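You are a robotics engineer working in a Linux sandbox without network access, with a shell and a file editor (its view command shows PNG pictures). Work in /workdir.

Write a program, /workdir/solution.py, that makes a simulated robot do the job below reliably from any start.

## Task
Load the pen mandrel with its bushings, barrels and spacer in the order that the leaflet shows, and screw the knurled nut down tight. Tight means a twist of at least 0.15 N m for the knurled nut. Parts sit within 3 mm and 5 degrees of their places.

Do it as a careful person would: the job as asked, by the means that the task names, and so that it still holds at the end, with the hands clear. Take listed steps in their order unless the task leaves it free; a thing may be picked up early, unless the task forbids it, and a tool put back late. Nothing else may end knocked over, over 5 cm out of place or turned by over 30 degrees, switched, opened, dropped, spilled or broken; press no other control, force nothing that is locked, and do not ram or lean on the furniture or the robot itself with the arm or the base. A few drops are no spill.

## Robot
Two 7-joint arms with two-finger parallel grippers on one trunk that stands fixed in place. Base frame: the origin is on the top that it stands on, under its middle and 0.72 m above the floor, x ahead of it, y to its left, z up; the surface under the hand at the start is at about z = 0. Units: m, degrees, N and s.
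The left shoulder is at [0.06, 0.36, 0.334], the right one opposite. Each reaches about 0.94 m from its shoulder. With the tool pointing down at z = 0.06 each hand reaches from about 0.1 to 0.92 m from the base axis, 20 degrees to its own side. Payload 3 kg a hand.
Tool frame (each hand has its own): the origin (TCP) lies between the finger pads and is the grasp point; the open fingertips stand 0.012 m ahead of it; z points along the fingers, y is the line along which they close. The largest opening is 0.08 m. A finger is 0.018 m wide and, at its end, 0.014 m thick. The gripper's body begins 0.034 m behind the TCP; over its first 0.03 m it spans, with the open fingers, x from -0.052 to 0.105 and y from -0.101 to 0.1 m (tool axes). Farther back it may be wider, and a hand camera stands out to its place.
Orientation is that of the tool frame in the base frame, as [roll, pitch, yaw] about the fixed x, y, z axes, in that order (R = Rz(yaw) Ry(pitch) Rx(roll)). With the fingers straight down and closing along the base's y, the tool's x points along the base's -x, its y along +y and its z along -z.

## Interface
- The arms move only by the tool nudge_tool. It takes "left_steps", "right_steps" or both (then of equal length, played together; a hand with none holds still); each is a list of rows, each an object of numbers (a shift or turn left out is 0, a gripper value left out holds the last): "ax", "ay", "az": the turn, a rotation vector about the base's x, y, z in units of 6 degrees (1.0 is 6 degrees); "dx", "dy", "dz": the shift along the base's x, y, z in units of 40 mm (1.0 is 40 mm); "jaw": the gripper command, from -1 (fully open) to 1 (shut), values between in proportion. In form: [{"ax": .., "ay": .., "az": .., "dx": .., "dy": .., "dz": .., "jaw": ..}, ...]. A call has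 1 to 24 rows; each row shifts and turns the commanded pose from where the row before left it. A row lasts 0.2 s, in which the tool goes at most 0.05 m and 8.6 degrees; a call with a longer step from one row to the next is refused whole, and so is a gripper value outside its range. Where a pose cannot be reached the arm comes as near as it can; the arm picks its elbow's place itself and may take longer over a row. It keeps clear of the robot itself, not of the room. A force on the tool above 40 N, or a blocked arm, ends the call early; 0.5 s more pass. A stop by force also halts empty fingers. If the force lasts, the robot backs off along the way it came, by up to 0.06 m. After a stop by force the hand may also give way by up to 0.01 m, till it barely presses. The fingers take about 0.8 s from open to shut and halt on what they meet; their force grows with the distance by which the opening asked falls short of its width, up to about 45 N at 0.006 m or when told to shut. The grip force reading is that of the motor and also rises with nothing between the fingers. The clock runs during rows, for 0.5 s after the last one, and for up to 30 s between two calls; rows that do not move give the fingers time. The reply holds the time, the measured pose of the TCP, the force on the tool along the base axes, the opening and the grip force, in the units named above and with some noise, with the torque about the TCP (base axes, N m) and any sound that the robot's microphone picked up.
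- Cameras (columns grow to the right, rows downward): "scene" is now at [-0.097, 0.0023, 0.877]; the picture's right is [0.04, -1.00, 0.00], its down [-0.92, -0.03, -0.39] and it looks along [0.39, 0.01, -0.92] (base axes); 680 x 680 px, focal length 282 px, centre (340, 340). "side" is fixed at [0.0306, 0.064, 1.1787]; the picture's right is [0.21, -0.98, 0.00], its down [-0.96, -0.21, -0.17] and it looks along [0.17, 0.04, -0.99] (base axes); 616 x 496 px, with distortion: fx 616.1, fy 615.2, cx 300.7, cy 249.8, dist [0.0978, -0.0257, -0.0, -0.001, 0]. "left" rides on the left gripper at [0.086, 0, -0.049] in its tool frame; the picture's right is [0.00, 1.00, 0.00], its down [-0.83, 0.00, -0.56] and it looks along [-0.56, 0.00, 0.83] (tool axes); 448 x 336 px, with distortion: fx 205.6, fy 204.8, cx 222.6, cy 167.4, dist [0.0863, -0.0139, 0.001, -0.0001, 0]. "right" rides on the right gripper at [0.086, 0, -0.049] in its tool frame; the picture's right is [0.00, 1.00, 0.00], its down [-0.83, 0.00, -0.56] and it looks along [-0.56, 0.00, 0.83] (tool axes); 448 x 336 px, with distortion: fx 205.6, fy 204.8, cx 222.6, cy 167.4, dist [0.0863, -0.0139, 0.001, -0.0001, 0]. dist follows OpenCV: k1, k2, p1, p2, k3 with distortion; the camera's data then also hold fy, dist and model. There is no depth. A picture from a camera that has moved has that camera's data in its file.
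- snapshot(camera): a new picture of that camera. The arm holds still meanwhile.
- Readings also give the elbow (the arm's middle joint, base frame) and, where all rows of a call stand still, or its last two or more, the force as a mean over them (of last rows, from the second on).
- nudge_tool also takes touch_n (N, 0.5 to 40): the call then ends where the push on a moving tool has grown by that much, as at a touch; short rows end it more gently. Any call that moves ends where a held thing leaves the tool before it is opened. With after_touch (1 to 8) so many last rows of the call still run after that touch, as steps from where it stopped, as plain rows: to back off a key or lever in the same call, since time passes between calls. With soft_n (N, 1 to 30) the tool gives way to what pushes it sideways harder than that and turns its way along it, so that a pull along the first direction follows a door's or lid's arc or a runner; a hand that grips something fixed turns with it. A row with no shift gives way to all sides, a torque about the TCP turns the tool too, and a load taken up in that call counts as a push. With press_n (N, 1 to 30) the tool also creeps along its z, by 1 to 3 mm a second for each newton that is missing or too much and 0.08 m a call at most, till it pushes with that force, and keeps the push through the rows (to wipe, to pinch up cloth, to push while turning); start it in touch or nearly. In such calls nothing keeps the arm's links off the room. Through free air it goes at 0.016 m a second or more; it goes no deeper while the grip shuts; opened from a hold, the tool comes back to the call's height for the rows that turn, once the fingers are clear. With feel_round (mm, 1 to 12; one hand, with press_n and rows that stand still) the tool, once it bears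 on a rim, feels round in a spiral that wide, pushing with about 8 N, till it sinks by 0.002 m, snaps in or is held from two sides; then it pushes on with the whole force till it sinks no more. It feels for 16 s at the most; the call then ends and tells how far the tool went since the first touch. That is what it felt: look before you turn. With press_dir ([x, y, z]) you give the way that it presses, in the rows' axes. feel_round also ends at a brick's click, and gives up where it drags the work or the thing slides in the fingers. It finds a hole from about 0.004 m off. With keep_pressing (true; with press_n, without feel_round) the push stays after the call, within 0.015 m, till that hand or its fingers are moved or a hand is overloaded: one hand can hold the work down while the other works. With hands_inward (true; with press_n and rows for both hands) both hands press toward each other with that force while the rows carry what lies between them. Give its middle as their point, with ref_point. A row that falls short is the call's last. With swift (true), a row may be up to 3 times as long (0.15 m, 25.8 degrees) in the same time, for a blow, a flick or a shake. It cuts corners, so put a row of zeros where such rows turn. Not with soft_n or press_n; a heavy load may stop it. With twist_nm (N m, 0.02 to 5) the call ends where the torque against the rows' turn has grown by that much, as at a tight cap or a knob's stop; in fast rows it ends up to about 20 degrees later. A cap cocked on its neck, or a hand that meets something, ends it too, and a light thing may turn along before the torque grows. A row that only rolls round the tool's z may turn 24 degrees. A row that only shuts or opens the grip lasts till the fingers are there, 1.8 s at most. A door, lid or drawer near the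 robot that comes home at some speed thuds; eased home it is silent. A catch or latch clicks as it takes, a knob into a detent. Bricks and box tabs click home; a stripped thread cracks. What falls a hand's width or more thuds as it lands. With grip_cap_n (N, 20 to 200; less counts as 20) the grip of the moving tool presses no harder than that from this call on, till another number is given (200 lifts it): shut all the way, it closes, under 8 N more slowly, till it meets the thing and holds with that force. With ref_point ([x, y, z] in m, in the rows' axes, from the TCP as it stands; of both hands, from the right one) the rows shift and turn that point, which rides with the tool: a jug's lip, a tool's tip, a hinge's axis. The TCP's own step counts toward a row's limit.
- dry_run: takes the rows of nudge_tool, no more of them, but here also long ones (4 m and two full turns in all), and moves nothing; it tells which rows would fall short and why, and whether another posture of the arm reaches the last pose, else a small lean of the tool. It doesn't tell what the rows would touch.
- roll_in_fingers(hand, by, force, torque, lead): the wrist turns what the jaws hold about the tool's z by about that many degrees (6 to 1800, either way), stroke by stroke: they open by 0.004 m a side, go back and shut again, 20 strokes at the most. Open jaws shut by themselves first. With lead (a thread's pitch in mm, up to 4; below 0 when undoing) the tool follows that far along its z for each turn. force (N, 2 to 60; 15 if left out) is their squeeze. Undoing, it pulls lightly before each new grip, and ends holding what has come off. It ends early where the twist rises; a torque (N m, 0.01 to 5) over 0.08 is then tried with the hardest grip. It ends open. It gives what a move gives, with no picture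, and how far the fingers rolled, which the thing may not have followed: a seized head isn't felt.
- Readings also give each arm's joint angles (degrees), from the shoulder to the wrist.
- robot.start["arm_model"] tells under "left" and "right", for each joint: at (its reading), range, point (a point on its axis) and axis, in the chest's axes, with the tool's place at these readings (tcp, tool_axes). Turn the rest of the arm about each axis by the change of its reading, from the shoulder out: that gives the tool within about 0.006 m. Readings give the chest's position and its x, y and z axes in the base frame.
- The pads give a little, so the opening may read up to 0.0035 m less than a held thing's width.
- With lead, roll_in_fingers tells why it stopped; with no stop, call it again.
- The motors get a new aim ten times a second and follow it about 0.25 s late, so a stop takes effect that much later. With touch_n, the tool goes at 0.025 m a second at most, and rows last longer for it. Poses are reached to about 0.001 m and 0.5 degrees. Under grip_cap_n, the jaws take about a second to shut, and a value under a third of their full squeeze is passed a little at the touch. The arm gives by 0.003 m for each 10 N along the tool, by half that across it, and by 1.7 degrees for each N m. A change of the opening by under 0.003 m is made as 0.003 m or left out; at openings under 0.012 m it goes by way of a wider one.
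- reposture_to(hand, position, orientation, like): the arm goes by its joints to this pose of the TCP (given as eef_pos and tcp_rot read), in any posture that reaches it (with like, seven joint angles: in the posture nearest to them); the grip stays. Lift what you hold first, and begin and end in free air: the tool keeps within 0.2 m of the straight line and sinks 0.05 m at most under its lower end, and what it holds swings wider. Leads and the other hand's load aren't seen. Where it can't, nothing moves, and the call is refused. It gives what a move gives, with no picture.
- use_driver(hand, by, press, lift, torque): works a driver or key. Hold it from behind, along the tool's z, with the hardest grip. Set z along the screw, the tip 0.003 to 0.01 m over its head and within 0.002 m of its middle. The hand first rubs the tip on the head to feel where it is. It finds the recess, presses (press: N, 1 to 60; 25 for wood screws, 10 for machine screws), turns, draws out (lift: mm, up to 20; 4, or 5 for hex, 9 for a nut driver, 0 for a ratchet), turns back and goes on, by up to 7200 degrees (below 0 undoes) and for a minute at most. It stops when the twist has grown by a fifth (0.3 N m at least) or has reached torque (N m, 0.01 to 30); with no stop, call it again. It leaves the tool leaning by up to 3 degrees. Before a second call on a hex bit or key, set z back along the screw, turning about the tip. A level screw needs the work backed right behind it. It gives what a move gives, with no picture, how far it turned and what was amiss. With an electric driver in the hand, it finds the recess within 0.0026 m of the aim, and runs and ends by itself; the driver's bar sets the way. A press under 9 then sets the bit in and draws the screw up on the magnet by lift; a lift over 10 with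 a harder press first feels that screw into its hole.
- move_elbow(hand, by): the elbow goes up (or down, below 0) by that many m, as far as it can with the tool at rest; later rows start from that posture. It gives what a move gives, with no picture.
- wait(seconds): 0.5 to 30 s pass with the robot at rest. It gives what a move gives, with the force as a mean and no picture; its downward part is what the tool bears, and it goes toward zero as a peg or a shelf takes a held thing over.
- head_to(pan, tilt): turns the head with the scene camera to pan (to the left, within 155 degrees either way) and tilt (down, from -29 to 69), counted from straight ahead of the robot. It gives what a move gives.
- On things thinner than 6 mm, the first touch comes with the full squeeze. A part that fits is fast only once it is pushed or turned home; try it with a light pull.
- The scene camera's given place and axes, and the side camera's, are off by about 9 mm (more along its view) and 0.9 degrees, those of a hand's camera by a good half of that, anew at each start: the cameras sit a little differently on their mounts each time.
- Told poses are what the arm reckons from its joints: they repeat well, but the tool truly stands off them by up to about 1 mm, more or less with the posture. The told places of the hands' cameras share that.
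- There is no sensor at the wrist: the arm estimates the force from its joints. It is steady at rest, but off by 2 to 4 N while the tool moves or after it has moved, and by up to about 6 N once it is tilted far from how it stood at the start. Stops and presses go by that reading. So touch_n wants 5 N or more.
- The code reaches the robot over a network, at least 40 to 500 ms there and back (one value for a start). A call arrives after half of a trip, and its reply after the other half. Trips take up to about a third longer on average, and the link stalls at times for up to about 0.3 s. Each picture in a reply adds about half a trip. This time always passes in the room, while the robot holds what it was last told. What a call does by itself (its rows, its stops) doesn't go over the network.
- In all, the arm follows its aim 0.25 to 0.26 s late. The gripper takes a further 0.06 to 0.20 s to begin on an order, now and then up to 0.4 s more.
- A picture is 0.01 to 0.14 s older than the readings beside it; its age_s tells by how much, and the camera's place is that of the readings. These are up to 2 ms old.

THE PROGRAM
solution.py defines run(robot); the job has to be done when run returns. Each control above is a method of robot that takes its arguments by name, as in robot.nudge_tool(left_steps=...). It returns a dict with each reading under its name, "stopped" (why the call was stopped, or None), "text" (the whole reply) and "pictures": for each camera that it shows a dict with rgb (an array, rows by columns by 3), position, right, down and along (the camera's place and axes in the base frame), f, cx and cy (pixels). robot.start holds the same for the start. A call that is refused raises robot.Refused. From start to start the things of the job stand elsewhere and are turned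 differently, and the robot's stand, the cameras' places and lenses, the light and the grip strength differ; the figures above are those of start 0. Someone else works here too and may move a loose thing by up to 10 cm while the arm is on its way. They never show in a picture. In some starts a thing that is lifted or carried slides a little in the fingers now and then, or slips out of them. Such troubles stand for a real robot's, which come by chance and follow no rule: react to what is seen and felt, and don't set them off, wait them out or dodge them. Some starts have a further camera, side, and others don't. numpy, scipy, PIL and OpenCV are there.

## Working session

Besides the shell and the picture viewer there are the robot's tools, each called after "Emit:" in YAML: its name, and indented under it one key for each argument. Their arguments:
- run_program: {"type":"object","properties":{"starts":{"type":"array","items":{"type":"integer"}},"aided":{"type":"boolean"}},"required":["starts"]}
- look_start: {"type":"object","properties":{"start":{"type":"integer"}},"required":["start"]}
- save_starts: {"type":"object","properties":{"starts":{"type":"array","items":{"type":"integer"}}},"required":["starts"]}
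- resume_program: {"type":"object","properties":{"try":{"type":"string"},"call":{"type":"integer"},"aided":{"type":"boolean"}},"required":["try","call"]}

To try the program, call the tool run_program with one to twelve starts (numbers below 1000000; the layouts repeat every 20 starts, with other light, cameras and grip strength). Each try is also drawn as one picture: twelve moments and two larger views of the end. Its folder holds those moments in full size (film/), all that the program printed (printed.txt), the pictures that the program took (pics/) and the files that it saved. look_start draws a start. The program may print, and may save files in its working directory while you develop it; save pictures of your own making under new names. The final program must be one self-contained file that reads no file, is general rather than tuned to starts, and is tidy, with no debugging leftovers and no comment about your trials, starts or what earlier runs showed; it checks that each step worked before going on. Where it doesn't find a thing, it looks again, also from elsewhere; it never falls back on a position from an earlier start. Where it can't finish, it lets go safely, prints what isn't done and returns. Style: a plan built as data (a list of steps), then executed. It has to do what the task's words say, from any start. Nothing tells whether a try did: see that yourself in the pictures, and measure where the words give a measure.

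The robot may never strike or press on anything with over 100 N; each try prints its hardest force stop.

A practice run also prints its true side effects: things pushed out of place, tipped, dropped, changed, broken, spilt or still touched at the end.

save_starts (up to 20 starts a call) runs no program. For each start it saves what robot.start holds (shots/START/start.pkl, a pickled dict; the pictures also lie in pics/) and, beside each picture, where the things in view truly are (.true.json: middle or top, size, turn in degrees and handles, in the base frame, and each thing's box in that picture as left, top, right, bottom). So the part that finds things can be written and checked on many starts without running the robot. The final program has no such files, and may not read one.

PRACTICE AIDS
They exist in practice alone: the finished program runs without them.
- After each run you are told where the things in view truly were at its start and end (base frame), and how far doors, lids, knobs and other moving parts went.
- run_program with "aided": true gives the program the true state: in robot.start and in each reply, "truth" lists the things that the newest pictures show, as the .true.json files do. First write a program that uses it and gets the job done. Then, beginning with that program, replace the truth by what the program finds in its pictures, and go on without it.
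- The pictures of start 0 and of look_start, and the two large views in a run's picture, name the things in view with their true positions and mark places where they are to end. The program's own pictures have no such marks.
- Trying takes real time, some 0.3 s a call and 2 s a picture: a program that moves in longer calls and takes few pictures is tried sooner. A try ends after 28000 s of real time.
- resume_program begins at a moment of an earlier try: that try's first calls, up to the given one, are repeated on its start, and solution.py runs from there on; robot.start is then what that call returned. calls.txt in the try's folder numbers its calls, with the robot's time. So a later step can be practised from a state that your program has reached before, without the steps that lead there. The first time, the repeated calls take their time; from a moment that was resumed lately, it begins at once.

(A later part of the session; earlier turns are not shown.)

View /tmp/m.png

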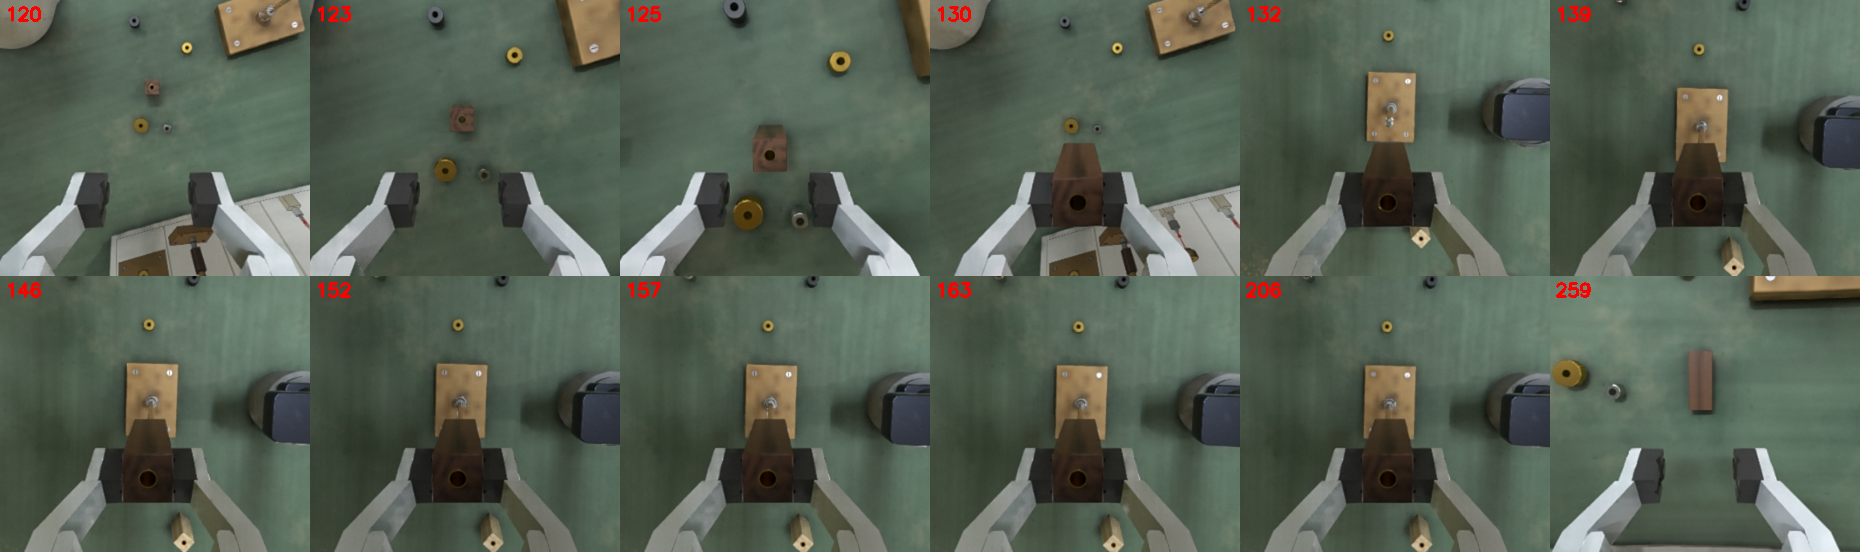

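```bash
cd /workdir; ls; ls src dev; wc -l src/*.py; cat src/45_grasps.py
```

```text
dev
pics
runs
shots
solution.py
src
start0
dev:
aid.py
base.py
bases.pkl
c1.py
cal.py
cal2.py
cam.py
ckpt.py
collect.py
d1.py
d2.py
d3.py
d4.py
d5.py
data.py
dryB.pkl
dryS.pkl
dryT.pkl
e1.py
e2.py
e3.py
e4.py
e5.py
ed.py
feas.py
feas2.py
feas3.py
findbase.py
geo.py
held.pkl
held_scores.pkl
holdmaps.pkl
kin.py
leaf.py
log.py
m0.png
m1.png
map.py
map2.py
map3.py
mc
mc.py
mk.sh
mkresume.py
montage.py
mount0_left.npy
mount0_right.npy
mount1_left.npy
mount1_right.npy
mounts.pkl
nutR.npy
nuts.pkl
p1.py
probe.pkl
probe1.py
probe2.py
probe3.py
probe4.py
probe5.py
reg.py
rodlook.py
show.py
sim.py
solution_043.py
solution_049.py
src_043
src_047
src_049
sum.py
t1.py
t10.py
t11.py
t12.py
t13.py
t14.py
t15.py
t16.py
t17.py
t18.py
t19.py
t2.py
t20.py
t21.py
t22.py
t23.py
t24.py
t25.py
t26.py
t27.py
t28.py
t29.py
t3.py
t30.py
t31.py
t32.py
t33.py
t34.py
t35.py
t36.py
t37.py
t38.py
t39.py
t4.py
t40.py
t41.py
t42.py
t5.py
t50.py
t51.py
t52.py
t53.py
t54.py
t55.py
t56.py
t57.py
t6.py
t60.py
t61.py
t62.py
t63.py
t64.py
t65.py
t7.py
t8.py
t9.py
tw.py
v1.py
v2.py
v3.py
v4.py
v5.py
v6.py
x1.py
x2.py
x_resume.py
x_swing.py
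yaw.py
yaw2.py

src:
00_head.py
10_geom.py
20_view.py
25_scene.py
27_calib.py
30_parts.py
40_arm.py
45_grasps.py
50_job.py
   63 src/00_head.py
  292 src/10_geom.py
  113 src/20_view.py
   53 src/25_scene.py
   84 src/27_calib.py
  229 src/30_parts.py
  201 src/40_arm.py
  153 src/45_grasps.py
  674 src/50_job.py
 1862 total


# ------------------------------------------------------------------------------------------
# Grasps
# ------------------------------------------------------------------------------------------

def lowest_tcp(tilt):
    """The height of the TCP over a surface at which the fingertips just clear it."""
    return FINGERTIP * np.cos(np.radians(tilt)) + 0.009 * np.abs(np.sin(np.radians(tilt))) + 0.0015


@dataclass
class Grasps:
    """Ways to take a part that is this wide between the pads: the hand's poses, the tilt at which each
    would put it down or on the rod, and whether it is fit for the rod."""
    span: float
    opening: float
    poses: np.ndarray
    merits: np.ndarray
    tilts: np.ndarray
    for_rod: np.ndarray


CRAMPED_TILTS = np.arange(-45, 66, 5.0)
MERE_MOVE = -35         # the merit of a grasp that leaves a fallen part lying


def combinations(*choices):
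    return [values.ravel() for values in np.meshgrid(*choices)]


def grasps_at(part, span, opening, places, yaw, tilt, merits, put, for_rod):
    """The grasps at these places, with the fingertips clear of the floor and the palm clear of the part."""
    heights = np.maximum(places[:, 2], part.floor + lowest_tcp(tilt) + 0.004 * (part.floor > 0.01))
    poses, palm = np.c_[places[:, :2], heights, yaw, tilt], gripper_spheres(opening, 1)[6:28]
    centres = poses[:, None, :3] + palm[:, :3] @ np.swapaxes(tool_axes(poses), -1, -2)
    clear = (distance(centres, [part.obstacle]) - palm[:, 3]).min(1) > 0.002
    return Grasps(span, opening, poses[clear], (merits - 0.12 * np.abs(tilt))[clear], put[clear], for_rod[clear])


def side_grasps(part, cramped):
    """Grasps across a part's bore at any tilt, and many more for a cramped place. On a fallen part,
    those that can stand it up again are preferred."""
    kind, lying = part.kind, part.lean == 90
    if lying or kind.square:
        faces = part.yaw + np.arange(-540, 541, 180 if lying else 90)
        skews = np.arange(-32, 33, 8) if cramped else (0, -12, 12)
    else:
        faces, skews = np.arange(-360, 360, 7.5 if cramped else 10.0), (0,)
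    leeway = kind.height / 2 if lying else 0.012 if kind.square else 0.007      # how far off its middle it still holds
    face, skew, tilt, aside = combinations(faces, skews, CRAMPED_TILTS if cramped else np.arange(-40, 61, 10.0),
                                           np.linspace(-1, 1, 7 if kind.square else 5) if cramped else (0,))

    lean = part.lean * (np.cos(np.radians(face - part.yaw)) if lying else 1)
    choices = np.stack([tilt - lean + turns * (360 if kind.hub else 180) for turns in (-1, 0, 1)])
    limited = np.clip(choices, np.minimum(tilt, -40 if kind.square else -30), np.maximum(tilt, 50))
    best = np.abs(choices - limited).argmin(0)[None]
    upright, put = np.take_along_axis(choices, best, 0)[0], np.take_along_axis(limited, best, 0)[0]
    useful = (np.abs(upright - put) <= 11) | ((part.lean == 180) & (np.abs(put - tilt) >= 80))

    offset, lift = aside * leeway, kind.square * (kind.height / 2 - 0.008)
    if lying and kind.square:       # a barrel is stood up by the end that is to be its top
        top = np.sign(tilt - put)
        offset, lift = offset if cramped else 0.010 * top * useful, 0
        useful &= offset * top > 0.005
        aside = np.maximum(np.abs(offset) - 0.010, 0) / (leeway - 0.010)
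    for_rod = useful & (np.abs(upright - put) < 1) & (np.abs(skew) < 20) & (np.abs(put) < 55) & (np.abs(aside) < 0.7)
    if kind.hub:
        for_rod &= (tilt == 0) & (aside == 0)
    return grasps_at(part, kind.width, kind.width * (1.32 if kind.square else 1) + 0.012,
                     part.centre + heading(face) * offset[:, None] + lift * UP, face + skew, tilt,
                     -0.3 * np.abs(skew) - 14 * aside ** 2 + MERE_MOVE * ~useful, np.where(useful, put, tilt), for_rod)


def end_grasps(part):
    """Grasps on the ends of a fallen part, to move it from where its sides can't be got at."""
    kind = part.kind
    face, skew, tilt, aside = combinations(part.yaw + np.arange(-450, 451, 180), np.arange(-30, 31, 7.5), CRAMPED_TILTS,
                                           np.linspace(-1, 1, 5))
    return grasps_at(part, kind.height, np.hypot(kind.height, kind.width) + 0.008,
                     part.centre + heading(face) * aside[:, None] * kind.width / 2, face + skew, tilt,
                     -0.3 * np.abs(skew) - 14 * aside ** 2 + MERE_MOVE, tilt, np.zeros(len(tilt), bool))


def grasps_on(part):
    """Sets of grasps on a part, the plainest first."""
    yield side_grasps(part, cramped=False)
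    yield side_grasps(part, cramped=True)
    if part.lean == 90:
        yield end_grasps(part)


@dataclass
class Take:
    """How a part is to be taken, and at which tilt it then goes on the rod or the bench."""
    part: Part
    arm: Arm
    reach: Reach
    span: float
    opening: float
    tilt: float
    for_rod: bool


class Hold:
    """A part as it sits in an arm's fingers: its centre and axes in the tool frame."""

    def __init__(self, arm, part):
        self.arm, self.kind, self.span = arm, part.kind, arm.opening
        self.centre = (part.centre - arm.position) @ arm.axes * [1, 0, 1]
        self.axes = arm.axes.T @ part.axes
        if part.kind.square or part.lean == 90:
            flat = np.abs(self.axes[1]).argmax()    # the pads bring one of its axes into line
            line = self.axes[:, flat] * np.sign(self.axes[1, flat])
            self.axes = Rotation.align_vectors([[0, 1, 0]], [line])[0].as_matrix() @ self.axes

    @property
    def lost(self):
        return self.arm.opening < min(self.kind.width, self.kind.height) / 2

    @property
    def tip(self):
        """The middle of the part's lower end."""
        bore = self.arm.axes @ self.axes[:, 2]
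        return self.arm.position + self.arm.axes @ self.centre - np.sign(bore[2]) * bore * self.kind.height / 2

    def resting(self, spot, yaw, tilt):
        """The hand's pose at which the part touches the bench at this spot."""
        pose = np.array([*spot, yaw, tilt])
        centre, axes = tool_axes(pose) @ self.centre, tool_axes(pose) @ self.axes
        pose[:2] -= centre[:2]
        pose[2] = max(self.kind.underside(axes[:, 2]) - centre[2], lowest_tcp(tilt) - 0.0005)
        return pose

    def let_fall(self, pose):
        """The part as it would come to rest on the bench from this pose of the hand."""
        centre, axes = pose[:3] + tool_axes(pose) @ self.centre, tool_axes(pose) @ self.axes
        lean = 90 * round(np.degrees(np.arccos(np.clip(axes[2, 2], -1, 1))) / 90)
        ahead = axes[:, 2 if lean == 90 else 0]
        centre[2] = (self.kind.width if lean == 90 else self.kind.height) / 2
        yaw = np.degrees(np.arctan2(ahead[1], ahead[0]))
        return Part(self.kind, centre, yaw, lean if lean == 90 or self.kind.hub else 0)

    def check(self):
        """Feel whether the part is still there, and look how far it has slid down in the fingers."""
        if self.lost:
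            raise Trouble(f"the {self.kind.name} has slipped out")
        view = self.arm.look().study([], self.arm.bench)
        slides = np.arange(9) * 0.001
        centres = view.tcp + view.tool @ self.centre - np.outer(slides, UP)
        scores = likeness(self.kind, centres, np.tile(view.tool @ self.axes, (9, 1, 1)), [view], 0.0007) - 15 * slides
        if scores.max() > scores[:2].max() + 0.1:
            self.centre = (centres[scores.argmax()] - view.tcp) @ view.tool
```

```bash
cd /workdir; cat src/00_head.py src/10_geom.py src/20_view.py
```

```text
"""Load the pen mandrel in the leaflet's order and screw the knurled nut down tight.

The head's camera finds the mandrel; each hand's camera is then calibrated on the mandrel's foot and finds the
loose parts by fitting their shapes to its pictures. One hand, the loader, threads the parts on the rod and
turns the nut; the other fetches what the loader can't reach. PLAN, at the end, lists the steps. Each step
checks its result and is tried again, after a fresh look, if a part has been moved or has slipped.

Lengths are in metres and angles in degrees. A pose is [x, y, z, yaw, tilt]: the place of the TCP, the heading
in which the hand's camera looks, and the lean of the tool about the line along which the fingers close
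(0 is straight down; above 0 the camera's side rises).
"""

from collections import Counter
from contextlib import suppress
from dataclasses import dataclass, replace
from functools import cache

import cv2
import numpy as np
from scipy.ndimage import gaussian_filter1d, map_coordinates, maximum_filter, uniform_filter1d
from scipy.optimize import least_squares, linear_sum_assignment
from scipy.spatial.transform import Rotation


# ------------------------------------------------------------------------------------------
# The things of the job
# ------------------------------------------------------------------------------------------

@dataclass(frozen=True)
class Kind:
    name: str
    width: float
    height: float
    square: bool
    colour: tuple               # how much lighter, redder and yellower than the bench it looks
    colour_spread: tuple
    hub: float = 0.0            # the height of a narrow hub at its lower end

    def underside(self, bore):
        """How far the part reaches below its centre when its bore points this way."""
        return (self.height * abs(bore[2]) + self.width * np.hypot(*bore[:2])) / 2


STEEL = Kind("steel bushing", 0.013, 0.014, False, (0.15, 0.12, -0.08), (0.55, 0.07, 0.13))
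WALNUT = Kind("long walnut barrel", 0.021, 0.053, True, (-0.25, 0.38, 0.05), (0.35, 0.08, 0.12))
BRASS = Kind("brass bushing", 0.016, 0.012, False, (0.1, 0.30, 0.48), (0.6, 0.10, 0.26))
MAPLE = Kind("short maple barrel", 0.021, 0.041, True, (0.5, 0.24, 0.05), (0.35, 0.07, 0.12))
SPACER = Kind("spacer", 0.017, 0.012, False, (-0.5, 0.13, -0.11), (0.45, 0.07, 0.11))
NUT = Kind("knurled nut", 0.024, 0.014, False, (0.15, 0.32, 0.55), (0.6, 0.10, 0.30), 0.004)
KINDS = (STEEL, WALNUT, BRASS, MAPLE, SPACER, NUT)
BORE, HUB_WIDTH = 0.007, 0.014

FOOT = np.array([0.078, 0.112, 0.020])      # the mandrel's wooden foot
COLLAR_TOP = 0.034
ROD_TOP = 0.188
PITCH = 0.001
LEAFLET_WIDTH, LEAFLET_LENGTH, LEAFLET_LEAN = 0.42, 0.297, 27.0

UP = np.array([0.0, 0.0, 1.0])
FINGERTIP = 0.012                           # how far the fingertips stand ahead of the TCP
FINGER_ROOM = 0.013                         # how much wider than a part the fingers open
TRAVEL_HEIGHT = 0.255                       # the longest part clears the rod at this height


# ------------------------------------------------------------------------------------------
# Geometry: poses, the arms' chains and what they must keep clear of
# ------------------------------------------------------------------------------------------

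def turn(axis, degrees):
    """Rotation matrices about one axis, for any array of angles."""
    angle = np.radians(np.asarray(degrees, float))[..., None, None]
    cross = np.cross(np.eye(3), axis)
    return np.eye(3) + np.sin(angle) * cross + (1 - np.cos(angle)) * (cross @ cross)


def tool_axes(pose):
    return turn(UP, pose[..., 3]) @ turn([0, 1, 0], 180 + pose[..., 4])


def heading(degrees):
    return turn(UP, degrees)[..., 0]


def wrap(degrees, period=360):
    return (degrees + period / 2) % period - period / 2


def hover_over(pose, slant=0.0, lean=(0.0, 0.0)):
    """The pose drawn back to the travel height, on a slant that is this share of the tool's tilt and
    that leans besides by so much in x and y for each metre of rise."""
    along = tool_axes(pose * [1, 1, 1, 1, slant])[..., 2]
    hover = np.array(pose, float)
    hover[..., :3] += (along / along[..., 2:] + [*lean, 0]) * np.maximum(TRAVEL_HEIGHT - pose[..., 2:3], 0)
    return hover


def hovers_over(pose):
    """The hover poses from which a hand may come down to a pose, the plainest first."""
    return ([hover_over(pose, slant) for slant in (0.5, 0, 1)]
            + [hover_over(pose, 0.5, lean) for lean in ((0.2, 0), (0, 0.2), (0, -0.2))])


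def between(start, goal, fractions, pivot=None):
    """Poses from start to goal: on a straight line, or swung round the pivot, but not out towards the wall."""
    start, goal = np.broadcast_arrays(start, goal)
    poses = start + np.multiply.outer(fractions, goal - start)
    if pivot is not None:
        ends = [np.log((p[..., :2] - pivot[:2]) @ [1, 1j]) for p in (start, goal)]
        arm = np.exp(ends[0] + np.multiply.outer(fractions, ends[1] - ends[0]))
        poses[..., 0] = np.minimum(pivot[0] + arm.real, np.maximum(np.maximum(start, goal)[..., 0], 0.38))
        poses[..., 1] = pivot[1] + arm.imag
    return poses


def box(centre, size, axes=np.eye(3), radius=0.0):
    """An obstacle: a box, grown all round by the radius."""
    return np.array(centre, float), axes, np.array(size) / 2, radius


def ball(centre, radius):
    return box(centre, np.zeros(3), radius=radius)


def capsule(a, b, radius):
    a, b = np.array(a, float), np.array(b, float)
    axes = Rotation.align_vectors([b - a], [UP])[0].as_matrix()
    return box((a + b) / 2, [0, 0, np.linalg.norm(b - a)], axes, radius)


def grown(obstacles, by):
    return [(centre, axes, half, radius + by) for centre, axes, half, radius in obstacles]


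def distance(points, obstacles):
    """Distance from each point to the nearest obstacle, below 0 inside one."""
    points = np.asarray(points)
    nearest = np.full(points.shape[:-1], np.inf)
    for centre, axes, half, radius in obstacles:
        out = np.abs((points - centre) @ axes) - half
        gap = np.linalg.norm(np.maximum(out, 0), axis=-1) + np.minimum(out.max(-1), 0)
        nearest = np.minimum(nearest, gap - radius)
    return nearest


def gripper_spheres(opening, mirror):
    """Spheres [x, y, z, radius] in the tool frame that cover a hand; the fingers' six come first."""
    fingers = [[0, side * (opening / 2 + out), z, radius] for side in (1, -1)
               for out, z, radius in ((0.007, 0.003, 0.010), (0.012, -0.012, 0.012), (0.016, -0.027, 0.013))]
    body = ([[0, y, -0.055, 0.023] for y in np.linspace(-0.082, 0.082, 11)]
            + [[0, y, -0.087, 0.031] for y in np.linspace(-0.074, 0.074, 7)])
    back = [[-0.037, y, z, 0.018] for y in (-0.009, 0.009) for z in (-0.059, -0.078)]
    camera = [[0.092, 0, -0.066, 0.020], [0.062, 0, -0.088, 0.014], [0.038, 0, -0.100, 0.015]]
    wrist = [[0, -0.058 * mirror, -0.125, 0.036], *[[x, 0.066 * mirror, -0.108, 0.022] for x in (-0.012, 0.012)],
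             [0, 0, -0.130, 0.046], [0, 0, -0.165, 0.048], [0, 0, -0.207, 0.052], [0, 0, -0.250, 0.052]]
    return np.array(fingers + body + back + camera + wrist)


def clearance(centres, radii, obstacles):
    """The least gap between an arm's spheres and the obstacles or, fingers aside, the bench."""
    return np.minimum((distance(centres, obstacles) - radii).min(-1), (centres[..., 2] - radii)[..., 6:].min(-1))


class Chain:
    """One arm's kinematics, for many postures at once."""

    def __init__(self, model, chest):
        self.at, self.limits = np.array(model["at"]), np.array(model["range"], float)
        self.limits[3, 1] += 0.75 * JOINT_MARGIN    # the elbow needs less of a margin when it is folded
        self.points = np.array(model["point"]) + chest
        self.axes = np.array(model["axis"]) / np.linalg.norm(model["axis"], axis=1)[:, None]
        self.tcp = np.array(model["tcp"]) + chest
        self.tool = Rotation.from_matrix(np.array(model["tool_axes"]).T).as_matrix()
        self.shoulder = self.points[0]
        self.mirror = np.sign(self.shoulder[1])     # the arms are mirror images of each other

    def forward(self, joints):
        """The TCP, the tool's axes, and each joint's point and axis."""
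        rotation = np.broadcast_to(np.eye(3), joints.shape[:-1] + (3, 3))
        shift, points, axes = np.zeros(3), [], []
        for i, (point, axis) in enumerate(zip(self.points, self.axes)):
            points.append(rotation @ point + shift)
            axes.append(rotation @ axis)
            rotation = rotation @ turn(axis, joints[..., i] - self.at[i])
            shift = points[-1] - rotation @ point
        return rotation @ self.tcp + shift, rotation @ self.tool, np.stack(points, -2), np.stack(axes, -2)

    def spare(self, joints, axes=None):
        """The degrees that a posture has to spare at the joints' ends and in the elbow's swing."""
        axes = self.forward(joints)[3] if axes is None else axes
        room = np.minimum(joints - self.limits[:, 0], self.limits[:, 1] - joints).min(-1)
        swing = np.degrees(np.arcsin(np.abs(axes[..., 3, 2])))
        return np.minimum(room, np.interp(joints[..., 3], ELBOW_BENDS, ELBOW_SWINGS) - swing)

    def track(self, joints, poses, swivel=0.0):
        """The postures along paths of poses, with the least joint motion as the arm picks them, and the
        degrees that each has to spare. A swivel, in degrees of joint motion for each pose, takes the elbow
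        round the line from shoulder to wrist meanwhile."""
        joints = np.broadcast_to(joints, poses.shape[1:-1] + (7,))
        drift = np.zeros(joints.shape) + [-1, 0, 1, 0, 0, 0, 0]
        postures, spare = [], []
        for pose, wanted in zip(poses, tool_axes(poses)):
            for correction in range(3):
                tcp, tool, points, axes = self.forward(joints)
                error = np.concatenate([pose[..., :3] - tcp, np.cross(tool, wanted, axis=-2).sum(-1) / 2], -1)
                rates = np.concatenate([np.cross(axes, tcp[..., None, :] - points), axes], -1)
                gram = np.swapaxes(rates, -1, -2) @ rates + 1e-4 * np.eye(6)
                joints = joints + np.degrees(rates @ np.linalg.solve(gram, error[..., None]))[..., 0]
                if correction == 0 and np.any(swivel):
                    idle = np.linalg.svd(rates)[0][..., 6]
                    drift = idle * np.where(np.sum(idle * drift, -1) < 0, -1, 1)[..., None]
                    joints = joints + drift * np.asarray(swivel)[..., None]
            spare.append(np.where(np.linalg.norm(error, axis=-1) < 0.003, self.spare(joints, axes), -90))
            postures.append(joints)
        return np.array(postures), np.array(spare)

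    def spheres(self, joints, opening):
        """Centres and radii of spheres that cover the arm from the fingers up to the upper arm."""
        tcp, tool, points, axes = self.forward(joints)
        hand = gripper_spheres(opening, self.mirror)
        upper, elbow, wrist = points[..., 2, :], points[..., 3, :], points[..., 5, :]
        elbow_axis, wrist_axis, forearm = axes[..., 3, :], -self.mirror * axes[..., 5, :], axes[..., 4, :]
        forearm = forearm * np.sign(np.sum(forearm * (elbow - wrist), -1))[..., None]
        flange = tcp - 0.2 * tool[..., 2]
        links = [((wrist + flange) / 2, 0.054), (wrist, 0.055),
                 (wrist + 0.04 * wrist_axis, 0.055), (wrist + 0.08 * wrist_axis, 0.052),
                 (wrist + 0.08 * forearm + 0.08 * wrist_axis, 0.04),
                 (wrist + 0.15 * forearm + 0.06 * wrist_axis, 0.045),
                 (wrist + 0.23 * forearm, 0.06), (wrist + 0.31 * forearm, 0.06),
                 (elbow + 0.05 * elbow_axis, 0.062), (elbow - 0.05 * elbow_axis, 0.062),
                 (0.25 * self.shoulder + 0.75 * upper, 0.062), (0.55 * self.shoulder + 0.45 * upper, 0.062)]
        centres = np.concatenate([tcp[..., None, :] + hand[:, :3] @ np.swapaxes(tool, -1, -2),
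                                  np.stack([centre for centre, _ in links], -2)], -2)
        return centres, np.r_[hand[:, 3], [radius + 0.006 for _, radius in links]]

    def stand(self):
        """The arm's foot and column."""
        foot = self.shoulder * [1, 1, 0]
        return [capsule(foot - 0.05 * UP, foot + 0.01 * UP, 0.073), capsule(foot, foot + 0.24 * UP, 0.060),
                box(foot + [-0.058, 0, 0.009], [0.186, 0.175, 0.018]),
                capsule(foot + [-0.06, 0, 0.05], foot + [0, 0, 0.07], 0.07)]

    def keep_out(self):
        """The zone round the foot and the column that the robot keeps its hands out of."""
        foot = self.shoulder * [1, 1, 0]
        return [capsule(foot + 0.03 * UP, foot + 0.167 * UP, 0.101),
                capsule(foot + [-0.07, 0, 0.04], foot + 0.07 * UP, 0.106),
                capsule(foot + [-0.02, -0.04, 0], foot + [-0.02, 0.04, 0], 0.085)]

    def body(self, joints):
        """The arm above its column as obstacles, with the berth that the robot gives its moving links."""
        across = self.forward(joints)[3][1]
        centres, radii = self.spheres(joints, 0.08)
        return ([capsule(self.shoulder - 0.086 * across, self.shoulder + 0.086 * across, 0.066)]
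                + [capsule(self.shoulder + side * across, self.shoulder - 0.15 * UP, 0.070) for side in (0.035, -0.035)]
                + [ball(centre, radius + 0.06) for centre, radius in zip(centres[:-1], radii) if radius > 0.039]
                + [ball(centres[-1], radii[-1] + 0.01), ball(centres[:6].mean(0) + 0.06 * UP, 0.16)])


LEAST_CLEARANCE, JOINT_MARGIN = 0.003, 2.0
ELBOW_BENDS = (150, 162)    # an elbow that is bent so far ...
ELBOW_SWINGS = (32, 70)     # ... may swing out so far, and the arm still keeps to the planned posture
UPRIGHT_ARM = 6             # with its upper arm this near the upright, an arm can't be told how to swivel
CAMERA_POST = [capsule([0, 0, -0.05], [0, 0, 0.05], 0.059), box([-0.028, 0, 0.108], [0.20, 0.066, 0.036]),
               capsule([0.015, 0, 0.11], [-0.16, 0, 0.85], 0.025), capsule([-0.02, 0, 0.25], [-0.16, 0, 0.85], 0.045)]
BENCH = box([0.27, 0, 0], [0.76, 0.84, 0])
WALL_AND_SHELF = [box([0.87, 0, 0.5], [0.4, 3, 2]), box([0.70, 0, 0.615], [0.38, 3, 0.09]),
                  box([0.70, 0, 0.52], [0.24, 3, 0.12])]
BENCH_WIDTH = 1.21


def beside_bench(middle):
    """The railing to the left of a bench whose middle is at this y, and what lies on the next bench to its right."""
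    return [box([0.2, middle + BENCH_WIDTH / 2 + 0.06, 0], [3, 0.11, 0.43]),
            box([0.2, middle - BENCH_WIDTH / 2 - 0.5, 0], [3, 1.0, 0.08])]


@dataclass
class Reach:
    """A way to bring a hand to a pose: across to the hover pose, into a posture, then down."""
    choice: int
    pose: np.ndarray
    hover: np.ndarray
    posture: np.ndarray
    clearance: float
    merit: float
    detour: bool = False

    def above(self, pose, rise):
        """A pose drawn back, parallel to this reach's way down, till it has risen by so much."""
        return pose + (self.hover - self.pose) * rise / (self.hover[2] - self.pose[2])


def ways_down(poses, hand, obstacles, least):
    """For each pose, the hover pose from which a hand comes down to it most freely, and its clearance on that way."""
    spread = hand[:, :3] @ np.swapaxes(tool_axes(poses), -1, -2)
    at_end = clearance(poses[:, None, :3] + spread, hand[:, 3], obstacles)
    hovers, room = poses.copy(), np.full(len(poses), least - 0.001)
    for trials in hovers_over(poses):
        gap = np.where(room < 0.015, at_end, 0)
        for level in between(trials, poses, np.linspace(0, 1, 13)[:-1]):
            better = gap > room + 0.001
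            centres = level[better, None, :3] + spread[better]
            gap[better] = np.minimum(gap[better], clearance(centres, hand[:, 3], obstacles))
        better = gap > room + 0.001
        hovers[better], room[better] = trials[better], gap[better]
    return hovers, room


def find_reaches(chain, joints, start, poses, hovers, room, merits, opening, obstacles, least):
    """The ways in which an arm can get to one of these poses with at least this clearance, best first."""
    way_down, room = between(hovers, poses, np.linspace(0, 1, 13)), room.copy()
    order = np.argsort(-(merits + worth(room)))
    order = order[room[order] > least]
    reaches, fractions = [], np.linspace(0, 1, 19)[1:]
    fading = np.clip(1.5 - 3 * fractions, 0, 1)     # what is lacking at the start is excused for a while
    spare_lacking = max(JOINT_MARGIN + 2 - chain.spare(joints), 0)
    gap_lacking = max(0.01 - clearance(*chain.spheres(joints, opening), obstacles), 0)
    for batch in np.array_split(order, 1 + len(order) // 32):
        if len(batch) == 0 or (reaches and reaches[0].merit > merits[batch[0]] + worth(room[batch[0]])):
            break
        across, spare = chain.track(joints, between(start, hovers[batch], fractions, chain.shoulder))
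        spare = spare + np.outer(fading, spare_lacking)
        gap = clearance(*chain.spheres(across[1::2], opening), obstacles)
        gap = (gap + np.outer(fading[1::2], gap_lacking)).min(0)
        usable = (spare.min(0) > JOINT_MARGIN) & (gap > LEAST_CLEARANCE)
        room[batch] = np.minimum(room[batch], gap)
        if not usable.any():
            continue

        # Each arrival is tried as it is and with the elbow swivelled by four amounts either way.
        batch, arrival = batch[usable], across[-1][usable]
        swivelled, spare = chain.track(arrival, np.tile(hovers[batch], (8, 2, 1, 1)), np.array([[-12.0], [12.0]]))
        swivelled, spare = swivelled[1::2], np.minimum.accumulate(spare)[1::2]
        postures = np.concatenate([arrival[None], swivelled.reshape(8, -1, 7)])
        spare[np.abs(swivelled[..., 1]) < UPRIGHT_ARM] = 0
        spare = np.concatenate([np.full((1, len(batch)), 90), spare.reshape(8, -1)])
        down, spare_down = chain.track(postures, np.repeat(way_down[:, None, batch], 9, 1))
        spare = np.minimum(spare, spare_down.min(0))
        gap = clearance(*chain.spheres(down[[0, 3, 6, 8, 10, 11, 12]], opening), obstacles).min(0)
        gap = np.minimum(gap, room[batch])
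        merit = (merits[batch] + worth(gap) + 0.3 * np.minimum(spare, 10) - 3
                 - 0.01 * np.abs(postures - arrival).max(-1) - (postures[..., 2] / 35) ** 2
                 - (np.ptp(down[..., 4], axis=0) / 25) ** 2)
        merit[(spare < JOINT_MARGIN) | (gap < least)] = -np.inf
        for column, (row, index) in enumerate(zip(merit.argmax(0), batch)):
            if np.isfinite(merit[row, column]):
                reaches.append(Reach(index, poses[index], hovers[index], postures[row, column],
                                     gap[row, column], merit[row, column]))
        reaches.sort(key=lambda reach: -reach.merit)
    return reaches


def worth(gap):
    """What a clearance counts for in a reach's merit: much while it is small, nothing more once ample."""
    return np.interp(gap, [-0.001, 0.002, 0.010, 0.020, 0.035], [-70, -34, -10, -3, 0])


# ------------------------------------------------------------------------------------------
# Pictures
# ------------------------------------------------------------------------------------------

FINGER_BOXES = [(0.006, 0.0, [0.020, 0.014, 0.022]), (0.012, -0.014, [0.022, 0.019, 0.016]),
                (0.016, -0.035, [0.024, 0.026, 0.030])]     # how far out, how far along, size


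def camera_axes(picture):
    return Rotation.from_matrix(np.array([picture["right"], picture["down"], picture["along"]]).T).as_matrix()


class View:
    """A picture and its camera. A hand's camera is placed by the hand's reading and its mount."""

    def __init__(self, picture, arm=None):
        self.rgb = picture["rgb"].astype(np.float32)
        red, green, blue = np.moveaxis(np.log(self.rgb + 8), -1, 0)
        self.light, self.redness, self.yellowness = (red + green + blue) / 3, red - green, green - blue
        self.size = np.array(self.rgb.shape[1::-1])
        self.focal = np.array([picture["f"], picture.get("fy", picture["f"])])
        self.middle = np.array([picture["cx"], picture["cy"]])
        self.distortion = np.array(picture.get("dist", np.zeros(5)), float)
        self.place, self.axes = np.array(picture["position"], float), camera_axes(picture)
        self.fingers = []
        if arm:
            self.tcp, self.tool, self.opening = arm.position, self.axes @ arm.camera_axes.T, arm.opening
            self.fingers = [box(self.tcp + self.tool @ [0, side * (self.opening / 2 + out), z], size, self.tool)
                            for side in (1, -1) for out, z, size in FINGER_BOXES]
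            self.told = self.tcp + self.tool @ arm.camera_place, self.axes
            self.remount(arm.mount)

    def remount(self, mount):
        """Shift and turn the camera from its told place, in its own axes."""
        place, axes = self.told
        self.place, self.axes = place + axes @ mount[:3], axes @ Rotation.from_rotvec(mount[3:]).as_matrix()
        return self

    def project(self, points):
        local = np.reshape(points - self.place, (-1, 3)) @ self.axes
        x, y = local.T[:2] / np.maximum(local[:, 2], 1e-3)
        k1, k2, p1, p2, k3 = self.distortion
        r2 = np.minimum(x * x + y * y, 3.0)
        gain = 1 + r2 * (k1 + r2 * (k2 + r2 * k3)) + 2 * (p2 * x + p1 * y)
        pixels = np.stack([x * gain + r2 * p2, y * gain + r2 * p1], -1) * self.focal + self.middle
        return pixels.reshape(np.shape(points)[:-1] + (2,))

    def shows(self, pixels, margin=2):
        return ((pixels > margin) & (pixels < self.size - 1 - margin)).all(-1)

    def sees(self, points):
        """Which points lie in the picture and are not hidden by the camera's own fingers."""
        return self.shows(self.project(points)) & ~hidden(self.place, points, self.fingers)

    def study(self, obstacles, bench=None):
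        """Work out the layers in which parts are sought: the colours against the bench's, and where
        the picture is clear of the fingers and of these obstacles."""
        pixels = np.stack(np.meshgrid(*[np.arange(1.5, length, 4) for length in self.size]), -1)
        flat = cv2.undistortPoints((pixels.reshape(-1, 1, 2) - self.middle) / self.focal, np.eye(3), self.distortion)
        rays = np.dstack([flat.reshape(pixels.shape), np.ones(pixels.shape[:2])]) @ self.axes.T
        ground = self.place + rays * (self.place[2] - 0.003) / np.maximum(-rays[..., 2:], 0.1)
        clear = ~hidden(self.place, ground, self.fingers + grown(obstacles, 0.003))
        colours = np.dstack([self.light, self.redness, self.yellowness])
        on_bench = colours[2::4, 2::4][clear & (distance(ground, [BENCH]) < 0.01)]
        self.bench = np.median(on_bench, axis=0) if bench is None or (obstacles and len(on_bench) > 1000) else bench
        clear = cv2.resize(clear.astype(np.float32), self.size, interpolation=cv2.INTER_LINEAR)
        self.layers = np.dstack([cv2.GaussianBlur(colours - self.bench, (0, 0), 0.5), np.float32(clear > 0.7)])
        return self


def hidden(eye, points, obstacles):
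    """Which points have an obstacle between them and the eye."""
    rays = np.reshape(points - eye, (-1, 3))
    blocked = np.zeros(len(rays), bool)
    for obstacle in obstacles:
        centre, axes, half, radius = obstacle
        origin, local = (eye - centre) @ axes, rays @ axes + 1e-12
        sides = np.copysign(half + radius, local)
        enter = np.maximum(((-sides - origin) / local).max(1), 0)
        leave = np.minimum(((sides - origin) / local).min(1), 1)
        near = np.flatnonzero((enter < leave) & ~blocked)
        inside = eye + rays[near] * np.linspace(enter[near], leave[near], 7)[1:-1, :, None]
        blocked[near] = distance(inside, [obstacle]).min(0) < 1e-6
    return blocked.reshape(np.shape(points)[:-1])


def sample(image, pixels):
    """The image's values at an array of pixels [column, row]; outside the image they are 0."""
    flat = np.reshape(pixels, (-1, 2))
    sheet = np.zeros((len(flat) // 512 + 1, 512, 2), np.float32)
    sheet.reshape(-1, 2)[:len(flat)] = flat
    values = cv2.remap(image, sheet, None, cv2.INTER_LINEAR).reshape((-1,) + image.shape[2:])
    return values[:len(flat)].reshape(np.shape(pixels)[:-1] + image.shape[2:])


def grid(centre, half, step, z=0.0):
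    """Points of a level rectangle, with x along the first axis and y along the second."""
    counts = [round(extent / step) for extent in np.broadcast_to(half, 2)]
    along, across = [np.arange(-count, count + 1) * step for count in counts]
    return np.stack(np.broadcast_arrays(centre[0] + along[:, None], centre[1] + across, z), -1)


def search(score, start, steps, counts, rounds=3):
    """The best-scoring values on a grid round the start, then on ever finer grids round the best."""
    best, steps = np.array(start, float), np.array(steps, float)
    for _ in range(rounds):
        axes = [value + step * np.arange(-count, count + 1) for value, step, count in zip(best, steps, counts)]
        trials = np.stack(np.meshgrid(*axes), -1).reshape(-1, len(best))
        scores = np.concatenate([score(batch) for batch in np.array_split(trials, 1 + len(trials) // 500)])
        best, steps, counts = trials[scores.argmax()], steps / 2.5, np.minimum(counts, 2)
    return best, scores.max()
```

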